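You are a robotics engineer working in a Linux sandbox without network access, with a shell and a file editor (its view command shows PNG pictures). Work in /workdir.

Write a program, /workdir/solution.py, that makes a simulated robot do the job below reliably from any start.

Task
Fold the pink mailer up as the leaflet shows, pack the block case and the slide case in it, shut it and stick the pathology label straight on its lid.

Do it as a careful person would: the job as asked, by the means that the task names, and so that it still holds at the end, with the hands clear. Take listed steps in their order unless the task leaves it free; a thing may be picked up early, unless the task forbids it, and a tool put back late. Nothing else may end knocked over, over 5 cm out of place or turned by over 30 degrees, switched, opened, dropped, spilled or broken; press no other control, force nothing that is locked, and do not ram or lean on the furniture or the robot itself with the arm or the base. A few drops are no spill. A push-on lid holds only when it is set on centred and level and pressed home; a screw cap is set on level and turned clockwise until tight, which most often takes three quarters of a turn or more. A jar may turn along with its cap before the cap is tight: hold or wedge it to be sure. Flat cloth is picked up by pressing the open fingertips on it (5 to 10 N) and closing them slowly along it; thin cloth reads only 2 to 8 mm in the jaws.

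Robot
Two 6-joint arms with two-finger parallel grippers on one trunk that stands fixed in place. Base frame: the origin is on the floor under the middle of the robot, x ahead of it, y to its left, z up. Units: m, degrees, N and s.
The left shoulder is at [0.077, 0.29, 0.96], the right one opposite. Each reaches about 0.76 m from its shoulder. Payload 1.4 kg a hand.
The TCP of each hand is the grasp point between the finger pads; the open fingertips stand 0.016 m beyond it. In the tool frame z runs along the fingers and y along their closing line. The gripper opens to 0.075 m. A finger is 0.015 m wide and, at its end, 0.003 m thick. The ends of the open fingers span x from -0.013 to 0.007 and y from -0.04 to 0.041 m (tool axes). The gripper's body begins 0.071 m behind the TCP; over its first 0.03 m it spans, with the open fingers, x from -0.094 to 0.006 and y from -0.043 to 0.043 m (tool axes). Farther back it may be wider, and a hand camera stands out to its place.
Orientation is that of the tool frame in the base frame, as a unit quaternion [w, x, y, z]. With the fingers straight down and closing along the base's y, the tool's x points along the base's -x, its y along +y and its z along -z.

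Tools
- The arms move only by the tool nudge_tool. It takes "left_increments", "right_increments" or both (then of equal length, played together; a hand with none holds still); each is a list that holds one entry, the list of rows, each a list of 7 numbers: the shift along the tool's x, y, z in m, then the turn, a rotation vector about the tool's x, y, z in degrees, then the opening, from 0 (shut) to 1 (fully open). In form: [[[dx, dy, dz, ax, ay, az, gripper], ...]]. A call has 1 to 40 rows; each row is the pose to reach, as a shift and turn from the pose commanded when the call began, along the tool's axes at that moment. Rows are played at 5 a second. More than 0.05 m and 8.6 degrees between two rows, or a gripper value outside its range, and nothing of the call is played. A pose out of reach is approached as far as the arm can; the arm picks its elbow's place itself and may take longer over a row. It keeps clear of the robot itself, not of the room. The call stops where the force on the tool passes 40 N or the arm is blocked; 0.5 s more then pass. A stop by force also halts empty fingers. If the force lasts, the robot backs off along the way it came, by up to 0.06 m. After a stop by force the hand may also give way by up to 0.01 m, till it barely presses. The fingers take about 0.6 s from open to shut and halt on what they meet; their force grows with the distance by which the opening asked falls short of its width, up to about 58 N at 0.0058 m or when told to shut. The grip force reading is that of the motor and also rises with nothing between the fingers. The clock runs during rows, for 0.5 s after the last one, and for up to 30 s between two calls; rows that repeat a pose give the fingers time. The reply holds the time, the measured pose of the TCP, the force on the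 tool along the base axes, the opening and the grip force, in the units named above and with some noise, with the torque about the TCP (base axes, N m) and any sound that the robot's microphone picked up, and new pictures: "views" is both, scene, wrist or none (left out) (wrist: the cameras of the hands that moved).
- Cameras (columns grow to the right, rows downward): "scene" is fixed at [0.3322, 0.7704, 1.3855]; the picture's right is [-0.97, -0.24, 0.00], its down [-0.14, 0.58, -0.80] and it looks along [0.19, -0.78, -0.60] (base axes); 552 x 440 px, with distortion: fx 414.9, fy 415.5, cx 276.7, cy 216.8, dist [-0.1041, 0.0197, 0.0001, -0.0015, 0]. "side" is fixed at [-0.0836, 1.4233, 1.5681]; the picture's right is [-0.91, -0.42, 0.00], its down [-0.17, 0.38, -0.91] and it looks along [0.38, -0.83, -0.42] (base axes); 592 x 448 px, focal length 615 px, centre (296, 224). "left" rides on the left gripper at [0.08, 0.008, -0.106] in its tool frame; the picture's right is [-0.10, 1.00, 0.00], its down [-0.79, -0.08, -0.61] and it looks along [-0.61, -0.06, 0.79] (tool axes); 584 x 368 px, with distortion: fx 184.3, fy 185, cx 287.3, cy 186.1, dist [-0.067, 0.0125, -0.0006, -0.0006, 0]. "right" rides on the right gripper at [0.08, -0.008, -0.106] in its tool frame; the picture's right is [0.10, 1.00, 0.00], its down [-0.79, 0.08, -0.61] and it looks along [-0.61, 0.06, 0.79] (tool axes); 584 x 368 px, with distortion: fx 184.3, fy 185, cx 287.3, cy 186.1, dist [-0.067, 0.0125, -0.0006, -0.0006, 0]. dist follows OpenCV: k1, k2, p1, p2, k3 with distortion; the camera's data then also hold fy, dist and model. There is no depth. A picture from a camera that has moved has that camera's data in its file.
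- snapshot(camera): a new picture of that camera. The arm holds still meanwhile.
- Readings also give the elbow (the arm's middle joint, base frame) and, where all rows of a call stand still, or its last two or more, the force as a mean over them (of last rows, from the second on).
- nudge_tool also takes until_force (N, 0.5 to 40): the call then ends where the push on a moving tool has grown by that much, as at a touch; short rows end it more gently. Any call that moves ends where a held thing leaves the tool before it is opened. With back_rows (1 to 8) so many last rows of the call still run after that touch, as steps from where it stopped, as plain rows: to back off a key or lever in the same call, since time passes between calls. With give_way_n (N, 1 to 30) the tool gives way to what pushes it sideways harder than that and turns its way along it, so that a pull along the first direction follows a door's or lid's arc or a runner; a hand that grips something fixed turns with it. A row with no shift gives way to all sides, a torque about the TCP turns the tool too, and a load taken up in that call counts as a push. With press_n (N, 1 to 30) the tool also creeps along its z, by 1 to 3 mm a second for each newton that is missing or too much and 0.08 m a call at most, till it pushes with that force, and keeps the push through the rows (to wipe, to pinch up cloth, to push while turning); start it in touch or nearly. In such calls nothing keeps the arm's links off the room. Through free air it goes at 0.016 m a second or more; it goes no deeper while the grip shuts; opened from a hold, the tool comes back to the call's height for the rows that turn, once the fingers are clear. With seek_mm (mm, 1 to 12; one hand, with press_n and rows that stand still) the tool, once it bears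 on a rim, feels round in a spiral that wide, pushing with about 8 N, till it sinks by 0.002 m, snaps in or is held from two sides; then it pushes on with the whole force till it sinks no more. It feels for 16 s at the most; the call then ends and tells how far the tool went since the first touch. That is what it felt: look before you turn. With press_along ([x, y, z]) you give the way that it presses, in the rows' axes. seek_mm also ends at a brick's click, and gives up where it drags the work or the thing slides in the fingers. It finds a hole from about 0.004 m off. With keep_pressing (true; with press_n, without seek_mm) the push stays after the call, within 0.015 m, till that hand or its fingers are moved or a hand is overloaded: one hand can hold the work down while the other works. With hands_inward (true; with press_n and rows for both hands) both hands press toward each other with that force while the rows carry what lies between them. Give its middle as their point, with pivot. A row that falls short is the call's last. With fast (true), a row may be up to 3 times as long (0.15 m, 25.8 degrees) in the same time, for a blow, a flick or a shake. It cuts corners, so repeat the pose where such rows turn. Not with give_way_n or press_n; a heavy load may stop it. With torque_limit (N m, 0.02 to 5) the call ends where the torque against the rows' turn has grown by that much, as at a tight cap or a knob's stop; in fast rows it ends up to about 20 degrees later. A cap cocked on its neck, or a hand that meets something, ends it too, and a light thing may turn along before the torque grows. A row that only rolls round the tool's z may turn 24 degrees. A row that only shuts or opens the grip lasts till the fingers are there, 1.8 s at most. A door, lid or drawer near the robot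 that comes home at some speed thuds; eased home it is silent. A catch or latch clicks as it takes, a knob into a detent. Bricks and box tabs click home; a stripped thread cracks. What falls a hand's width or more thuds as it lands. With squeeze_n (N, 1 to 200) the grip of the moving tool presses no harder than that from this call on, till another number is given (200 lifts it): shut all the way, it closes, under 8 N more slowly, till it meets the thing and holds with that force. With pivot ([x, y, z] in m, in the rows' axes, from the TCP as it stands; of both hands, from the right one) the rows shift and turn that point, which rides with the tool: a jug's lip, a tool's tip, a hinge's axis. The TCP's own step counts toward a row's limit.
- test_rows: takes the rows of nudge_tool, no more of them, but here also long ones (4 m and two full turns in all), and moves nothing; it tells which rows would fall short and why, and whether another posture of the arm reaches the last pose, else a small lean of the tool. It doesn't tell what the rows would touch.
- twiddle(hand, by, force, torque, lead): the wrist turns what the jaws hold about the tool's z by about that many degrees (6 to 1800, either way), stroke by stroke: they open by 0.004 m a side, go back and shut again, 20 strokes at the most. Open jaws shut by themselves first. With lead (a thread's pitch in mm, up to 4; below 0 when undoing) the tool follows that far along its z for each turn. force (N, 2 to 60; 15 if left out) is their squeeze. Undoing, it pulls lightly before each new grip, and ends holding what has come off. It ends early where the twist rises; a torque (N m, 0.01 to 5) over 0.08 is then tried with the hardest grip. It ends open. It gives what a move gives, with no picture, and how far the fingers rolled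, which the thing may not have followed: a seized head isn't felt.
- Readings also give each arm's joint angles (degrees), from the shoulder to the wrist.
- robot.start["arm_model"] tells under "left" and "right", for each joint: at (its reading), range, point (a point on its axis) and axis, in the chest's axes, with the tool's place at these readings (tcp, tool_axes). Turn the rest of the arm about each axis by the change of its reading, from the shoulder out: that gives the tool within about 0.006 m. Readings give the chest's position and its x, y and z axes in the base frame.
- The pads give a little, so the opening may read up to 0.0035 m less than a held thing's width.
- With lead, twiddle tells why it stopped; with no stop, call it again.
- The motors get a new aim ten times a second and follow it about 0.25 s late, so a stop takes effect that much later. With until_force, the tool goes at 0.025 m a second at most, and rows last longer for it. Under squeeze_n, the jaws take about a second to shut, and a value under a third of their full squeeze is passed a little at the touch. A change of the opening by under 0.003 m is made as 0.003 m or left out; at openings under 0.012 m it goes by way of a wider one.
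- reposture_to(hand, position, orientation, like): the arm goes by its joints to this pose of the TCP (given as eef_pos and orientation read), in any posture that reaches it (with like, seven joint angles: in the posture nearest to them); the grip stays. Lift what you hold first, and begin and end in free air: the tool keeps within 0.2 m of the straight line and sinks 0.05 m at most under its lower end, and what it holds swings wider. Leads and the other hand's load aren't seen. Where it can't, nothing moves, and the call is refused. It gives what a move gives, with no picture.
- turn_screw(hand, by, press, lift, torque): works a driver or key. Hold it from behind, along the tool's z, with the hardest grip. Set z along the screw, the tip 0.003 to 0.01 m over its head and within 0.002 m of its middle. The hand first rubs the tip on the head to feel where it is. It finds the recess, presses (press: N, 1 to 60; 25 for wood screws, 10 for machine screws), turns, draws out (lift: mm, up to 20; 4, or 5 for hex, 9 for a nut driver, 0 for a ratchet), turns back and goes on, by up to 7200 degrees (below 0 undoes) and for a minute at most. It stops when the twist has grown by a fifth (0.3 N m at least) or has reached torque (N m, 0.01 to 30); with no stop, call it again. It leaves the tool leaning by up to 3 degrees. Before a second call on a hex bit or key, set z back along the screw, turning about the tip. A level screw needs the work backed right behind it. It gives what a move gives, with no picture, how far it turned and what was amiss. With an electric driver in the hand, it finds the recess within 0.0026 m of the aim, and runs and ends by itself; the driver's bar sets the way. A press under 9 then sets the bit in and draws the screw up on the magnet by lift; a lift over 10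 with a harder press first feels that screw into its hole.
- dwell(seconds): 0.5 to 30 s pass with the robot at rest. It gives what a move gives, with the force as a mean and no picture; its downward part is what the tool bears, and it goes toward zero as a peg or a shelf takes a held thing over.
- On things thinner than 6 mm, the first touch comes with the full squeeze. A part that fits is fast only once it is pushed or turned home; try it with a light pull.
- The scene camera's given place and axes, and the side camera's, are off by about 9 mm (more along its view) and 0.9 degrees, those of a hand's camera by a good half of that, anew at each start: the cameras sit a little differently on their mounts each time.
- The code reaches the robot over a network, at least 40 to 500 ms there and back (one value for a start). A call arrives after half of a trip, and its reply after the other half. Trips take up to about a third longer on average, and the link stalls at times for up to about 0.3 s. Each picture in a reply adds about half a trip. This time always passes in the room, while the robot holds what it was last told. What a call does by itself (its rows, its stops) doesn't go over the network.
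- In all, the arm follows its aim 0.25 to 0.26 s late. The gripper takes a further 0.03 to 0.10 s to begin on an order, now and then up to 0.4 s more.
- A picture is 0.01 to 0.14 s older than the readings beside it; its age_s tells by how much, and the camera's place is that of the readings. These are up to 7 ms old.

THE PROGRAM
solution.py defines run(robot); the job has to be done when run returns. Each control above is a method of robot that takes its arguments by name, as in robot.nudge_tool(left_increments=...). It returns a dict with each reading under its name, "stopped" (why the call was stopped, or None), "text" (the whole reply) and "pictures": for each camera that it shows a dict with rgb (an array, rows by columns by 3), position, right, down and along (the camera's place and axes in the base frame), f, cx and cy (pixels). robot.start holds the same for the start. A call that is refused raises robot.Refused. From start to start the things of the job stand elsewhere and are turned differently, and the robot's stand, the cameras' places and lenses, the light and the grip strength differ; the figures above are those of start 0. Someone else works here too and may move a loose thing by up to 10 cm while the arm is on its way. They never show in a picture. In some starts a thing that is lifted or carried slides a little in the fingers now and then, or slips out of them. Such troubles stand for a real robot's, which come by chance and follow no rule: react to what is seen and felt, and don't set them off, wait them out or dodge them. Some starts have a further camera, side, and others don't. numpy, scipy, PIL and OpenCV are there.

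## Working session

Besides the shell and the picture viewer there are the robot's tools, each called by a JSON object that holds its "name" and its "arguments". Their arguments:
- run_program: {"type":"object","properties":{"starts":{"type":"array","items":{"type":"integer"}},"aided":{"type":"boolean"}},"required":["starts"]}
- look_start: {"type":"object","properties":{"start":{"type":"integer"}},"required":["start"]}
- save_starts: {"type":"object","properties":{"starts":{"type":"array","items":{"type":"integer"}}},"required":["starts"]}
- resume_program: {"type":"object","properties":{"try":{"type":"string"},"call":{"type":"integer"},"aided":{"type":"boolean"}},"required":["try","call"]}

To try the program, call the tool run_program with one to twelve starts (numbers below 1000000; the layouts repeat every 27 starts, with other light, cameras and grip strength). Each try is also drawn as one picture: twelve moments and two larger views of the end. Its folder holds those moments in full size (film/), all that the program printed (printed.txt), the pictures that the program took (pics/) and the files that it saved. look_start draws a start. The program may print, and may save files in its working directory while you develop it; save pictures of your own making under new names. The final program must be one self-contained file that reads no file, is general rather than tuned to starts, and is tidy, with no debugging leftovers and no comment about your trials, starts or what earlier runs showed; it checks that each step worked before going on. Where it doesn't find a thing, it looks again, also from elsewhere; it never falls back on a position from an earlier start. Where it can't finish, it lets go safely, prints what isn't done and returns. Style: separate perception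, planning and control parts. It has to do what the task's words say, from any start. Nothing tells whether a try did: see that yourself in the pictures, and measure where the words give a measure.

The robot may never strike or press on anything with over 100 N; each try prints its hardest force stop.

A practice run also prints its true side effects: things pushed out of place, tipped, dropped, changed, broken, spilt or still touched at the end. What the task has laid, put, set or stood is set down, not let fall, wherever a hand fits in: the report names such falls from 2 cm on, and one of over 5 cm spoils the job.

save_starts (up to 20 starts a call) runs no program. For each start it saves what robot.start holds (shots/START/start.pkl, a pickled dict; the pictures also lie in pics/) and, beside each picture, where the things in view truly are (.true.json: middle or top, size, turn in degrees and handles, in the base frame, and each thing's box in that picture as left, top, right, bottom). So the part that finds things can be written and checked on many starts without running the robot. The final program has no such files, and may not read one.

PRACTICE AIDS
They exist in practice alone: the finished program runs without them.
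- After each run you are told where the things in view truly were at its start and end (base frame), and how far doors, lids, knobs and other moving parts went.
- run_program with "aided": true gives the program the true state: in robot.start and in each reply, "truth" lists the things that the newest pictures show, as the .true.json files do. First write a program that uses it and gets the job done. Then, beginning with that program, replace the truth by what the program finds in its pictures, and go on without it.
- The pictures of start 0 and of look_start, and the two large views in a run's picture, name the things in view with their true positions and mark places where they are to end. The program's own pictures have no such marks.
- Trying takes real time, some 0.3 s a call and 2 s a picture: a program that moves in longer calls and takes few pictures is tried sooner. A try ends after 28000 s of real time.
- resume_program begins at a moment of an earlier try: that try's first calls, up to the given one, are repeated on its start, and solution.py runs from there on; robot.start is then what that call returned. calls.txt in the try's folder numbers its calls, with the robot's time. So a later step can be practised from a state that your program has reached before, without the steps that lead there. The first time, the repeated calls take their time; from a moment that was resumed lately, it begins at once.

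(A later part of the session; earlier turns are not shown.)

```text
truly, at the start (base frame, m): pink mailer middle [0.431, 0.208, 0.741], turned -58.0 degrees; block case middle [0.554, -0.137, 0.758], turned -96.0 degrees; pink mailer inside top [0.434, 0.211, 0.743], turned -58.0 degrees; slide case middle [0.482, -0.129, 0.757], turned -96.0 degrees; pathology label middle [0.654, -0.148, 0.823], turned -96.0 degrees; pink mailer front wall middle [0.361, 0.165, 0.741], turned to 0.0 degrees (shut 90.0, open 0.0); pink mailer left front ear middle [0.308, 0.252, 0.741], turned to -0.0 degrees (shut 90.0, open 0.0); pink mailer left outer wall middle [0.37, 0.306, 0.741], turned to -0.0 degrees (shut 90.0, open 0.0); pink mailer left wall top middle [0.351, 0.335, 0.741], turned to -0.0 degrees (shut 90.0, open 0.0); pink mailer right front ear middle [0.417, 0.078, 0.741], turned to -0.0 degrees (shut 90.0, open 0.0); pink mailer left inner wall middle [0.333, 0.364, 0.741], turned to -0.0 degrees (shut 90.0, open 0.0); pink mailer back wall middle [0.502, 0.253, 0.741], turned to -0.0 degrees (shut 90.0, open 0.0); pink mailer left back ear middle [0.446, 0.339, 0.741], turned to 0.0 degrees (shut 90.0, open 0.0); pink mailer right outer wall middle [0.492, 0.111, 0.741], turned to -0.0 degrees (shut 90.0, open 0.0); pink mailer right wall top middle [0.511, 0.082, 0.741], turned to -0.0 degrees (shut 90.0, open 0.0); pink mailer right back ear middle [0.555, 0.165, 0.741], turned to 0.0 degrees (shut 90.0, open 0.0)
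truly, at the end (base frame, m): pink mailer middle [0.412, 0.069, 0.741], turned -86.0 degrees; block case middle [0.424, 0.041, 0.753], turned -176.0 degrees; pink mailer inside top [0.416, 0.069, 0.743], turned -86.0 degrees; slide case middle [0.415, 0.098, 0.752], turned -173.0 degrees; pathology label middle [0.414, 0.051, 0.804], turned -86.0 degrees; pink mailer left wall top middle [0.406, 0.149, 0.805], turned to 81.2 degrees (shut 90.0, open 0.0); pink mailer left front ear middle [0.377, 0.146, 0.772], turned to 89.5 degrees (shut 90.0, open 0.0); pink mailer left outer wall middle [0.406, 0.152, 0.773], turned to 89.6 degrees (shut 90.0, open 0.0); pink mailer left inner wall middle [0.407, 0.145, 0.775], turned to 98.1 degrees (shut 90.0, open 0.0); pink mailer left lid wing middle [0.409, 0.137, 0.779], turned to 99.7 degrees (shut 90.0, open 0.0); pink mailer left back ear middle [0.435, 0.151, 0.771], turned to 89.5 degrees (shut 90.0, open 0.0); pink mailer lid middle [0.413, 0.069, 0.802], turned to 91.5 degrees (shut 90.0, open 0.0); pink mailer front wall middle [0.361, 0.065, 0.773], turned to 89.2 degrees (shut 90.0, open 0.0); pink mailer tuck flap middle [0.364, 0.065, 0.772], turned to 88.1 degrees (shut 90.0, open 0.0); pink mailer back wall middle [0.463, 0.072, 0.773], turned to 91.2 degrees (shut 90.0, open 0.0); pink mailer right wall top middle [0.418, -0.011, 0.805], turned to 82.7 degrees (shut 90.0, open 0.0)
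truly, parts that move: pink mailer front wall turns from 90 (shut) to 0 (open) degrees: 0 at the start, 0 to 144.8 on the way, 89.2 at the end; pink mailer left front ear turns from 90 (shut) to 0 (open) degrees: -0 at the start, -25.3 to 157.9 on the way, 89.5 at the end; pink mailer left outer wall turns from 90 (shut) to 0 (open) degrees: -0 at the start, -0 to 90.4 on the way, 89.6 at the end; pink mailer left wall top turns from 90 (shut) to 0 (open) degrees: -0 at the start, -0 to 98.1 on the way, 81.2 at the end; pink mailer right front ear turns from 90 (shut) to 0 (open) degrees: -0 at the start, -23 to 160.5 on the way, 89.5 at the end; pink mailer left inner wall turns from 90 (shut) to 0 (open) degrees: -0 at the start, -0 to 99.6 on the way, 98.1 at the end; pink mailer back wall turns from 90 (shut) to 0 (open) degrees: -0 at the start, -0 to 91.2 on the way, 91.2 at the end; pink mailer left back ear turns from 90 (shut) to 0 (open) degrees: 0 at the start, 0 to 166.7 on the way, 89.5 at the end

start 193: the program ran to its end; ended at 1037 s after 485 calls; force stops 0; side effects: none; picture: runs/098_start193/film.png
truly, at the start (base frame, m): pink mailer middle [0.402, 0.119, 0.741], turned 5.0 degrees; block case middle [0.466, -0.225, 0.758], turned -89.0 degrees; pink mailer inside top [0.402, 0.123, 0.743], turned 5.0 degrees; slide case middle [0.394, -0.226, 0.757], turned -89.0 degrees; pathology label middle [0.566, -0.223, 0.823], turned -89.0 degrees; pink mailer left outer wall middle [0.287, 0.108, 0.741], turned to -0.0 degrees (shut 90.0, open 0.0); pink mailer left front ear middle [0.307, 0.028, 0.741], turned to -0.0 degrees (shut 90.0, open 0.0); pink mailer left wall top middle [0.253, 0.105, 0.741], turned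 to -0.0 degrees (shut 90.0, open 0.0); pink mailer front wall middle [0.41, 0.036, 0.741], turned to 0.0 degrees (shut 90.0, open 0.0); pink mailer left inner wall middle [0.219, 0.102, 0.741], turned to -0.0 degrees (shut 90.0, open 0.0); pink mailer left back ear middle [0.292, 0.191, 0.741], turned to 0.0 degrees (shut 90.0, open 0.0); pink mailer back wall middle [0.394, 0.202, 0.741], turned to -0.0 degrees (shut 90.0, open 0.0); pink mailer left lid wing middle [0.292, 0.274, 0.741], turned to 0.0 degrees (shut 90.0, open 0.0); dispatch board middle [0.516, -0.224, 0.744], turned -89.0 degrees; pink mailer right front ear middle [0.512, 0.047, 0.741], turned to -0.0 degrees (shut 90.0, open 0.0); pink mailer right outer wall middle [0.516, 0.129, 0.741], turned to -0.0 degrees (shut 90.0, open 0.0)
truly, at the end (base frame, m): pink mailer middle [0.411, 0.051, 0.741], turned -87.0 degrees; block case middle [0.422, 0.012, 0.753], turned -174.0 degrees; pink mailer inside top [0.415, 0.051, 0.743], turned -87.0 degrees; slide case middle [0.414, 0.071, 0.752], turned -173.0 degrees; pathology label middle [0.413, 0.033, 0.804], turned -87.0 degrees; pink mailer left wall top middle [0.406, 0.131, 0.805], turned to 83.3 degrees (shut 90.0, open 0.0); pink mailer left front ear middle [0.377, 0.129, 0.772], turned to 89.5 degrees (shut 90.0, open 0.0); pink mailer left outer wall middle [0.406, 0.134, 0.773], turned to 89.6 degrees (shut 90.0, open 0.0); pink mailer left inner wall middle [0.406, 0.127, 0.775], turned to 96.0 degrees (shut 90.0, open 0.0); pink mailer left lid wing middle [0.408, 0.119, 0.78], turned to 99.9 degrees (shut 90.0, open 0.0); pink mailer left back ear middle [0.434, 0.132, 0.771], turned to 89.5 degrees (shut 90.0, open 0.0); dispatch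 board middle [0.516, -0.224, 0.744], turned -89.0 degrees; pink mailer lid middle [0.411, 0.051, 0.802], turned to 91.5 degrees (shut 90.0, open 0.0); pink mailer front wall middle [0.359, 0.048, 0.773], turned to 89.2 degrees (shut 90.0, open 0.0); pink mailer tuck flap middle [0.362, 0.048, 0.772], turned to 88.1 degrees (shut 90.0, open 0.0); pink mailer right wall top middle [0.415, -0.029, 0.805], turned to 83.6 degrees (shut 90.0, open 0.0)
truly, parts that move: pink mailer left outer wall turns from 90 (shut) to 0 (open) degrees: -0 at the start, -0.1 to 90.4 on the way, 89.6 at the end; pink mailer left front ear turns from 90 (shut) to 0 (open) degrees: -0 at the start, -27.3 to 158.2 on the way, 89.5 at the end; pink mailer left wall top turns from 90 (shut) to 0 (open) degrees: -0 at the start, -0 to 98.1 on the way, 83.3 at the end; pink mailer front wall turns from 90 (shut) to 0 (open) degrees: 0 at the start, 0 to 146.1 on the way, 89.2 at the end; pink mailer left inner wall turns from 90 (shut) to 0 (open) degrees: -0 at the start, -0 to 111.2 on the way, 96 at the end; pink mailer left back ear turns from 90 (shut) to 0 (open) degrees: 0 at the start, 0 to 168.6 on the way, 89.5 at the end; pink mailer back wall turns from 90 (shut) to 0 (open) degrees: -0 at the start, -0 to 91.2 on the way, 91.2 at the end; pink mailer left lid wing turns from 90 (shut) to 0 (open) degrees: 0 at the start, 0 to 172 on the way, 99.9 at the end

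start 194: the program ran to its end; ended at 976 s after 436 calls; force stops 0; side effects: none; picture: runs/098_start194/film.png
truly, at the start (base frame, m): pink mailer middle [0.383, -0.009, 0.741], turned -105.0 degrees; block case middle [0.532, -0.299, 0.758], turned -90.0 degrees; pink mailer inside top [0.387, -0.01, 0.743], turned -105.0 degrees; slide case middle [0.46, -0.299, 0.757], turned -90.0 degrees; pathology label middle [0.633, -0.298, 0.823], turned -90.0 degrees; pink mailer right inner wall middle [0.335, -0.186, 0.741], turned to -0.0 degrees (shut 90.0, open 0.0); pink mailer front wall middle [0.303, 0.013, 0.741], turned to 0.0 degrees (shut 90.0, open 0.0); pink mailer right wall top middle [0.344, -0.153, 0.741], turned to -0.0 degrees (shut 90.0, open 0.0); pink mailer left front ear middle [0.332, 0.112, 0.741], turned to -0.0 degrees (shut 90.0, open 0.0); pink mailer right front ear middle [0.277, -0.086, 0.741], turned to -0.0 degrees (shut 90.0, open 0.0); pink mailer right outer wall middle [0.353, -0.12, 0.741], turned to -0.0 degrees (shut 90.0, open 0.0); pink mailer left outer wall middle [0.414, 0.102, 0.741], turned to -0.0 degrees (shut 90.0, open 0.0); pink mailer right back ear middle [0.435, -0.129, 0.741], turned to 0.0 degrees (shut 90.0, open 0.0); pink mailer left wall top middle [0.423, 0.136, 0.741], turned to -0.0 degrees (shut 90.0, open 0.0); pink mailer back wall middle [0.463, -0.031, 0.741], turned to -0.0 degrees (shut 90.0, open 0.0); pink mailer left inner wall middle [0.432, 0.168, 0.741], turned to -0.0 degrees (shut 90.0, open 0.0)
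truly, at the end (base frame, m): pink mailer middle [0.421, 0.049, 0.741], turned -90.0 degrees; block case middle [0.429, 0.019, 0.753], turned -179.0 degrees; pink mailer inside top [0.425, 0.049, 0.743], turned -90.0 degrees; slide case middle [0.427, 0.077, 0.752], turned -178.0 degrees; pathology label middle [0.422, 0.024, 0.804], turned -90.0 degrees; pink mailer left wall top middle [0.421, 0.129, 0.805], turned to 79.5 degrees (shut 90.0, open 0.0); pink mailer left front ear middle [0.392, 0.129, 0.772], turned to 89.5 degrees (shut 90.0, open 0.0); pink mailer left outer wall middle [0.421, 0.132, 0.773], turned to 89.7 degrees (shut 90.0, open 0.0); pink mailer left inner wall middle [0.421, 0.125, 0.775], turned to 99.7 degrees (shut 90.0, open 0.0); pink mailer left lid wing middle [0.422, 0.116, 0.78], turned to 100.7 degrees (shut 90.0, open 0.0); pink mailer left back ear middle [0.449, 0.129, 0.771], turned to 89.5 degrees (shut 90.0, open 0.0); dispatch board middle [0.582, -0.298, 0.744], turned -90.0 degrees; pink mailer front wall middle [0.369, 0.048, 0.773], turned to 89.2 degrees (shut 90.0, open 0.0); pink mailer tuck flap middle [0.372, 0.048, 0.772], turned to 88.1 degrees (shut 90.0, open 0.0); pink mailer lid middle [0.422, 0.049, 0.802], turned to 91.5 degrees (shut 90.0, open 0.0); pink mailer right wall top middle [0.422, -0.031, 0.805], turned to 82.1 degrees (shut 90.0, open 0.0)
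truly, parts that move: pink mailer right inner wall turns from 90 (shut) to 0 (open) degrees: -0 at the start, -1.6 to 100.5 on the way, 97.1 at the end; pink mailer front wall turns from 90 (shut) to 0 (open) degrees: 0 at the start, 0 to 144.8 on the way, 89.2 at the end; pink mailer right wall top turns from 90 (shut) to 0 (open) degrees: -0 at the start, -0.4 to 98.7 on the way, 82.1 at the end; pink mailer left front ear turns from 90 (shut) to 0 (open) degrees: -0 at the start, -23.9 to 159.3 on the way, 89.5 at the end; pink mailer right front ear turns from 90 (shut) to 0 (open) degrees: -0 at the start, -23.1 to 159.9 on the way, 89.5 at the end; pink mailer right outer wall turns from 90 (shut) to 0 (open) degrees: -0 at the start, -0.6 to 90.6 on the way, 89.6 at the end; pink mailer left outer wall turns from 90 (shut) to 0 (open) degrees: -0 at the start, -0 to 90.4 on the way, 89.7 at the end; pink mailer right back ear turns from 90 (shut) to 0 (open) degrees: 0 at the start, 0 to 172 on the way, 89.5 at the end

start 195: the program ran to its end; ended at 949 s after 426 calls; force stops 0; side effects: none; picture: runs/098_start195/film.png
truly, at the start (base frame, m): pink mailer middle [0.417, 0.056, 0.741], turned -106.0 degrees; block case middle [0.577, -0.292, 0.758], turned -93.0 degrees; pink mailer inside top [0.421, 0.055, 0.743], turned -106.0 degrees; slide case middle [0.505, -0.289, 0.757], turned -93.0 degrees; pathology label middle [0.677, -0.298, 0.823], turned -93.0 degrees; pink mailer front wall middle [0.338, 0.08, 0.741], turned to 0.0 degrees (shut 90.0, open 0.0); pink mailer right front ear middle [0.31, -0.019, 0.741], turned to -0.0 degrees (shut 90.0, open 0.0); pink mailer left front ear middle [0.368, 0.178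, 0.741], turned to -0.0 degrees (shut 90.0, open 0.0); pink mailer right outer wall middle [0.385, -0.054, 0.741], turned to -0.0 degrees (shut 90.0, open 0.0); pink mailer right inner wall middle [0.365, -0.12, 0.741], turned to -0.0 degrees (shut 90.0, open 0.0); pink mailer right wall top middle [0.375, -0.087, 0.741], turned to -0.0 degrees (shut 90.0, open 0.0); pink mailer left outer wall middle [0.45, 0.167, 0.741], turned to -0.0 degrees (shut 90.0, open 0.0); pink mailer back wall middle [0.497, 0.033, 0.741], turned to -0.0 degrees (shut 90.0, open 0.0); pink mailer right back ear middle [0.466, -0.065, 0.741], turned to 0.0 degrees (shut 90.0, open 0.0); pink mailer left wall top middle [0.46, 0.2, 0.741], turned to -0.0 degrees (shut 90.0, open 0.0); pink mailer left back ear middle [0.524, 0.132, 0.741], turned to 0.0 degrees (shut 90.0, open 0.0)
truly, at the end (base frame, m): pink mailer middle [0.429, 0.043, 0.741], turned -97.0 degrees; block case middle [0.434, 0.017, 0.753], turned 176.0 degrees; pink mailer inside top [0.433, 0.043, 0.743], turned -97.0 degrees; slide case middle [0.44, 0.073, 0.752], turned 174.0 degrees; pathology label middle [0.428, 0.024, 0.804], turned -97.0 degrees; pink mailer left wall top middle [0.439, 0.123, 0.805], turned to 80.3 degrees (shut 90.0, open 0.0); pink mailer left front ear middle [0.41, 0.126, 0.772], turned to 89.5 degrees (shut 90.0, open 0.0); pink mailer left outer wall middle [0.439, 0.126, 0.773], turned to 89.6 degrees (shut 90.0, open 0.0); pink mailer left inner wall middle [0.439, 0.119, 0.775], turned to 98.9 degrees (shut 90.0, open 0.0); pink mailer left lid wing middle [0.439, 0.11, 0.78], turned to 100.9 degrees (shut 90.0, open 0.0); pink mailer left back ear middle [0.467, 0.12, 0.771],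 turned to 89.5 degrees (shut 90.0, open 0.0); pink mailer front wall middle [0.378, 0.05, 0.773], turned to 89.2 degrees (shut 90.0, open 0.0); pink mailer tuck flap middle [0.381, 0.049, 0.772], turned to 88.1 degrees (shut 90.0, open 0.0); pink mailer lid middle [0.43, 0.043, 0.802], turned to 91.5 degrees (shut 90.0, open 0.0); pink mailer right wall top middle [0.42, -0.036, 0.805], turned to 84.3 degrees (shut 90.0, open 0.0); pink mailer right front ear middle [0.391, -0.033, 0.772], turned to 89.5 degrees (shut 90.0, open 0.0)
truly, parts that move: pink mailer front wall turns from 90 (shut) to 0 (open) degrees: 0 at the start, 0 to 145.1 on the way, 89.2 at the end; pink mailer right front ear turns from 90 (shut) to 0 (open) degrees: -0 at the start, -23.7 to 160.8 on the way, 89.5 at the end; pink mailer left front ear turns from 90 (shut) to 0 (open) degrees: -0 at the start, -24.5 to 158.1 on the way, 89.5 at the end; pink mailer right outer wall turns from 90 (shut) to 0 (open) degrees: -0 at the start, -0 to 90.6 on the way, 89.6 at the end; pink mailer right inner wall turns from 90 (shut) to 0 (open) degrees: -0 at the start, -0 to 110.1 on the way, 95 at the end; pink mailer right wall top turns from 90 (shut) to 0 (open) degrees: -0 at the start, -0 to 98.1 on the way, 84.3 at the end; pink mailer left outer wall turns from 90 (shut) to 0 (open) degrees: -0 at the start, -0 to 90.4 on the way, 89.6 at the end; pink mailer back wall turns from 90 (shut) to 0 (open) degrees: -0 at the start, -0 to 91.2 on the way, 91.2 at the end
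```

```bash
cd /workdir; for d in runs/098_*; do echo "$d: printed[$(cat $d/printed.txt)]"; done; cat dev/ends.py; python3 dev/ends.py 098; cmp solution.py runs/098_start184/solution.py && echo same; head -5 runs/098_start184/calls.txt | cut -c1-200
```

```text
runs/098_start184: printed[]
runs/098_start185: printed[]
runs/098_start186: printed[]
runs/098_start187: printed[]
runs/098_start188: printed[]
runs/098_start189: printed[]
runs/098_start190: printed[]
runs/098_start191: printed[]
runs/098_start192: printed[]
runs/098_start193: printed[]
runs/098_start194: printed[]
runs/098_start195: printed[]
import sys,glob,cv2,numpy as np
ims=[]
for r in sorted(glob.glob(f'/workdir/runs/{sys.argv[1]}_*')):
    f=sorted(glob.glob(r+'/pics/*.png'),key=lambda f:int(f.split('/')[-1].split('_')[0]))[-1]
    im=cv2.imread(f)[::-1,::-1][130:368,130:454].copy(); cv2.putText(im,r.split('start')[-1],(5,18),0,.6,(0,255,255),2); ims.append(im)
while len(ims)%4: ims.append(ims[0]*0)
cv2.imwrite('/workdir/v/a.png',np.vstack([np.hstack(ims[i:i+4]) for i in range(0,len(ims),4)]))
same
1 2.7 s nudge_tool
2 4.6 s nudge_tool
3 5.7 s nudge_tool
4 6.8 s nudge_tool
5 9.4 s nudge_tool
```

View /workdir/v/a.png

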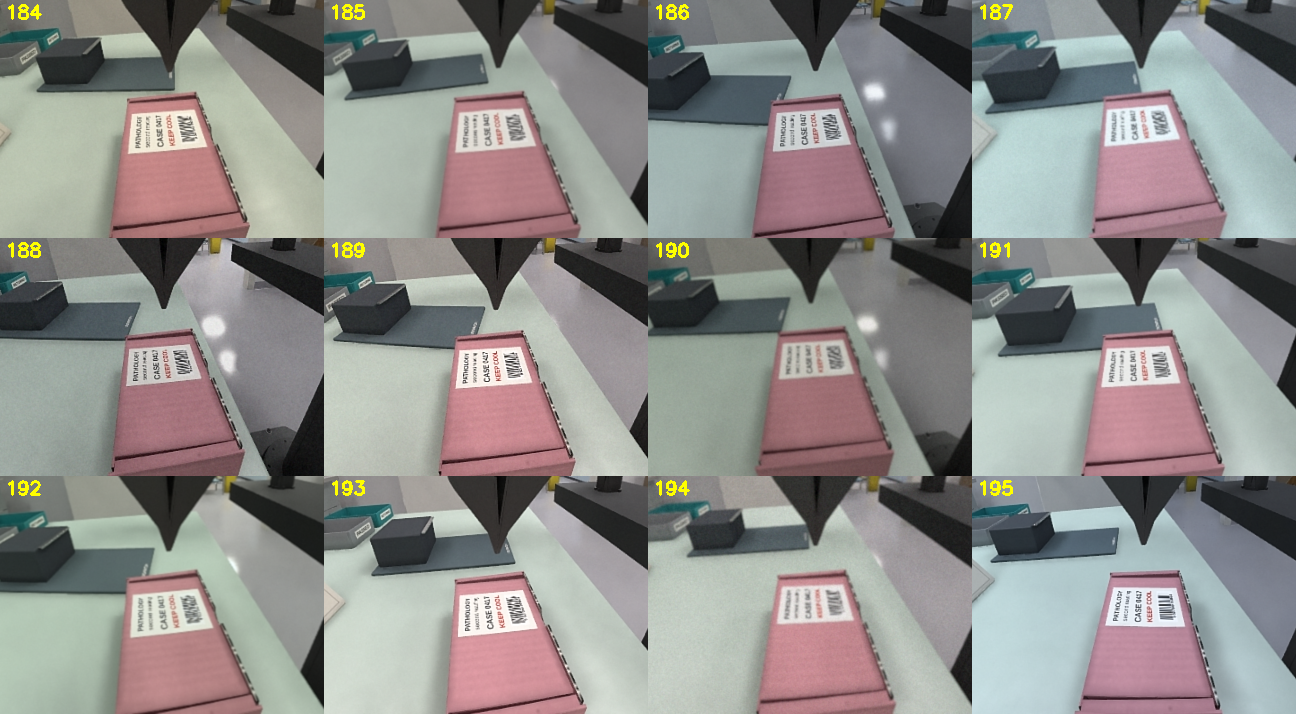

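View /workdir/runs/098_start186/film.png

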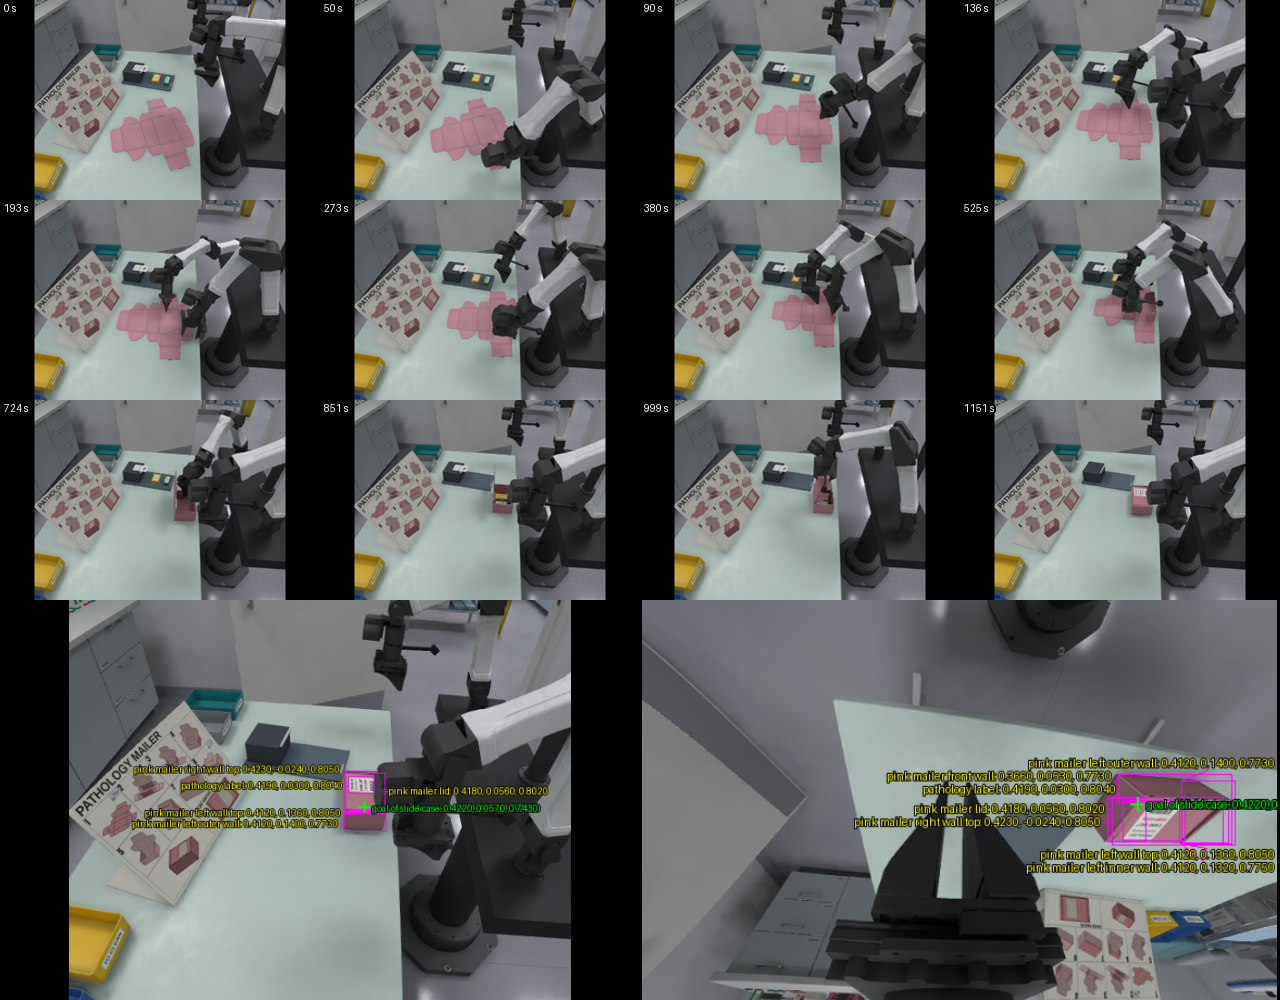

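```bash
cd /workdir; sed -n 1,32p solution.py; grep -n "#" solution.py | grep -v "# -----" | cut -c1-170; grep -n -i "trial run\|start [0-9]\|earlier run\|debug\|TODO\|aided" solution.py; cat dev/pm.py
```

```text
"""Fold a mailer, pack two cases in it, shut it and label it.

Lengths are in mm and angles in degrees; metres occur only where the robot is spoken to.
The mailer's frame has x to its right, y toward its lid and z up from the table.
"""
import re
from collections import Counter, namedtuple
from contextlib import suppress
from functools import partial
from itertools import chain, islice, permutations, product

import cv2
import numpy as np
from scipy.ndimage import distance_transform_edt
from scipy.spatial import cKDTree
from scipy.spatial.transform import Rotation
from scipy.stats import siegelslopes

# ----------------------------------------------------------------------------------------------
# Geometry
# ----------------------------------------------------------------------------------------------

X, Y, Z = np.eye(3)


class Failure(Exception):
    """A step could not be done."""


class NoRoom(Failure):
    """No way of doing a step keeps clear of the things around."""

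20:# Geometry
113:# The mailer
162:# The other things: their sizes, how high over the table they wait, and their places in the mailer's frame.
168:# How far each case is shoved on toward the back wall, so that the tuck flap passes before it.
216:# The arms
355:# Control
358:# A place on a path: the tool's true pose, the gap of the jaws, the force that the tips are to
359:# exert, and the mm per row or the number of rows in which to get there. None keeps what was.
571:# Perception
584:# A flat piece of a thing: its pose, its shape and which of its edge points can be told in a picture.
586:# Points of a thing's edges (by face, and in that face's frame) and where a picture shows them.
627:# A camera that is dazzled by the table misjudges its own cast, and then shows paper greenish.
1116:# Planning
1125:# The same with a swivel, so that the fingertip's lowest corner meets the edge first, and others to be tried in turn.
1138:# A moment of some work: the hand's place, the mailer's shape and the panels that are touched.
1472:        # A way may be as tight as its ends are, but only near them.
1493:# Skills
1496:# Ways to hold a camera, each as (back, inward, spin), and for the survey with the fingertips' place.
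1504:# The least opening that the jaws read when they pinch the card.
1801:# The job
1804:# How often a step of some kind may be tried, where that is not six times.
2390:        # The grip tells the label's pose better than one picture does, unless the label has slid.
import sys,glob,cv2,numpy as np
r=sys.argv[1]; fs=sorted(glob.glob(f'/workdir/runs/{r}/pics/*.png'))
lo,hi=int(sys.argv[2]),int(sys.argv[3]); nc=int(sys.argv[4]) if len(sys.argv)>4 else 3
ims=[]
for f in fs:
    n=f.split('/')[-1]
    if lo<=int(n.split('_')[0])<=hi:
        im=cv2.imread(f)[::-1,::-1].copy(); im=im[:,60:-60].copy(); cv2.putText(im,n,(5,15),0,.5,(0,255,255)); ims.append(im)
while len(ims)%nc: ims.append(ims[0]*0)
cv2.imwrite('/workdir/v/a.png',np.vstack([np.hstack(ims[i:i+nc]) for i in range(0,len(ims),nc)]))
```

```bash
cd /workdir; python3 - <<'EOF'
import glob,cv2,numpy as np
rows=[]
for s in (185,186,188,191,193,187,190):
    fs=sorted(glob.glob(f'runs/098_start{s}/pics/*.png'),key=lambda f:int(f.split('/')[-1].split('_')[0]))
    n=[int(f.split('/')[-1].split('_')[0]) for f in fs]
    sel=[f for f,k in zip(fs,n) if n[-1]-185<k<n[-1]-110 and 'right' in f]
    idx=np.linspace(0,len(sel)-1,8).round().astype(int)
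    r=[]
    for i in idx:
        im=cv2.resize(cv2.imread(sel[i])[::-1,::-1][80:,72:512],(220,144)); cv2.putText(im,f'{s}:'+sel[i].split('/')[-1][:3],(3,14),0,.5,(0,255,255),1); r.append(im)
    rows.append(np.hstack(r)); print(s,len(sel))
cv2.imwrite('v/b.png',np.vstack(rows))
EOF
```

```text
185 12
186 13
188 11
191 17
193 14
187 12
190 12
```

View /workdir/v/b.png

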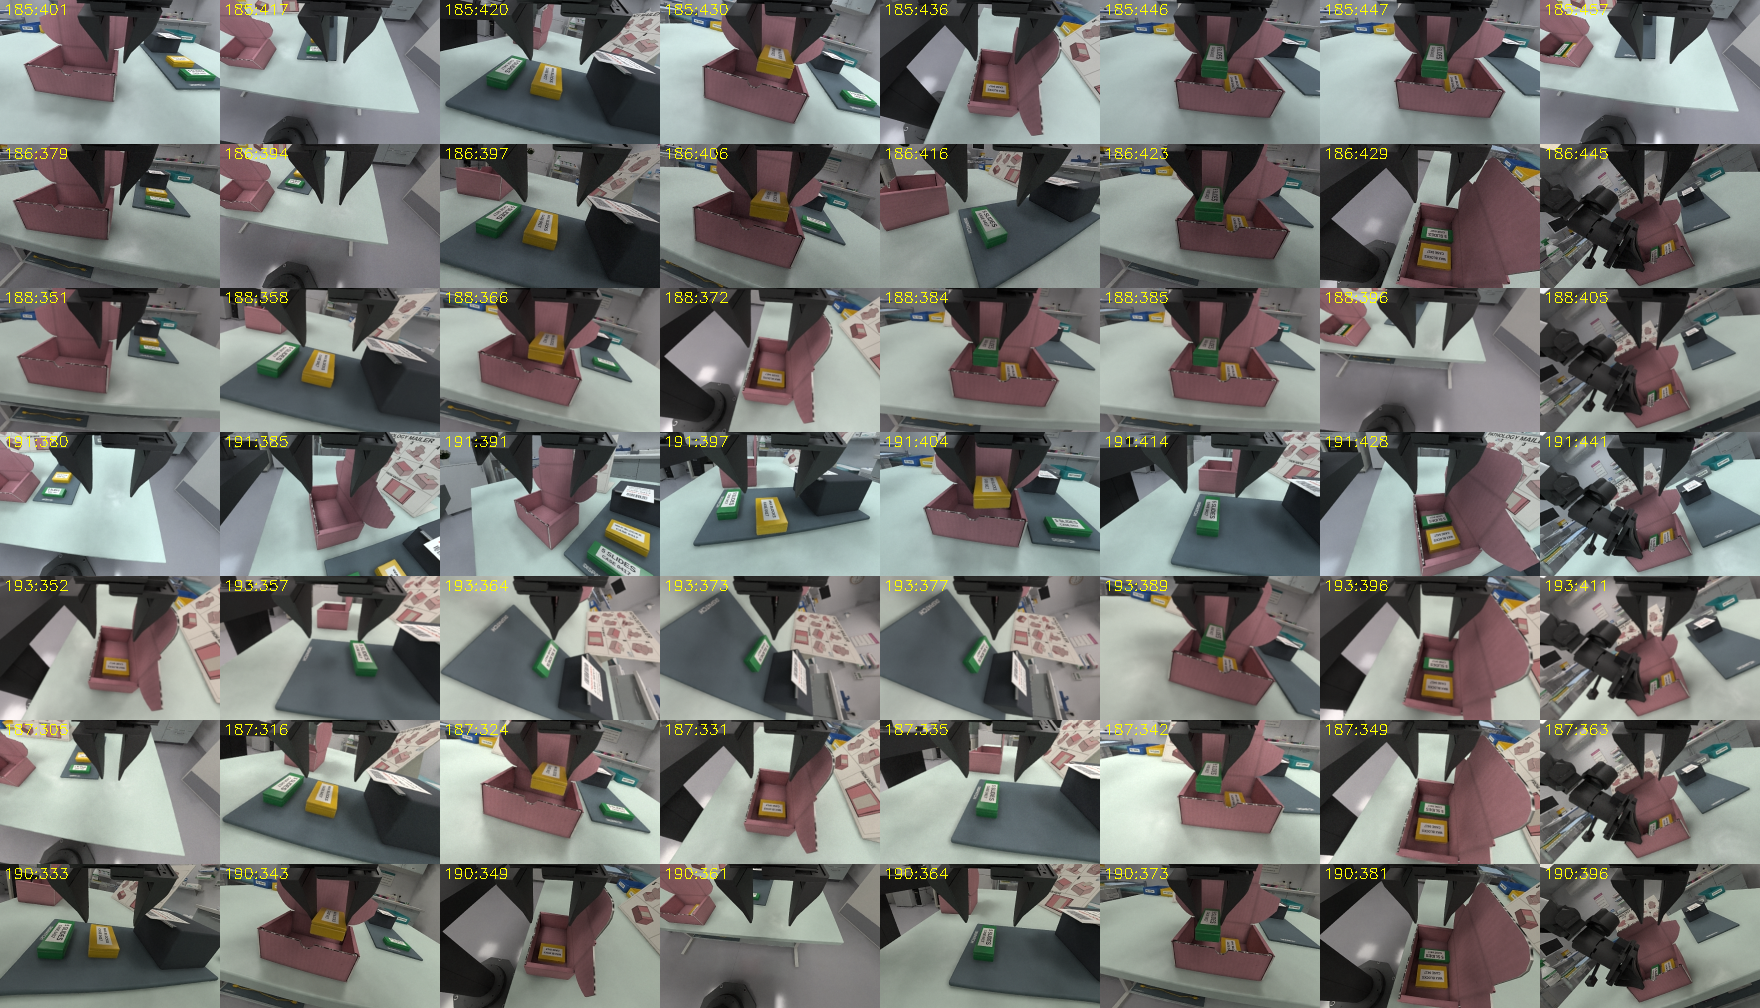

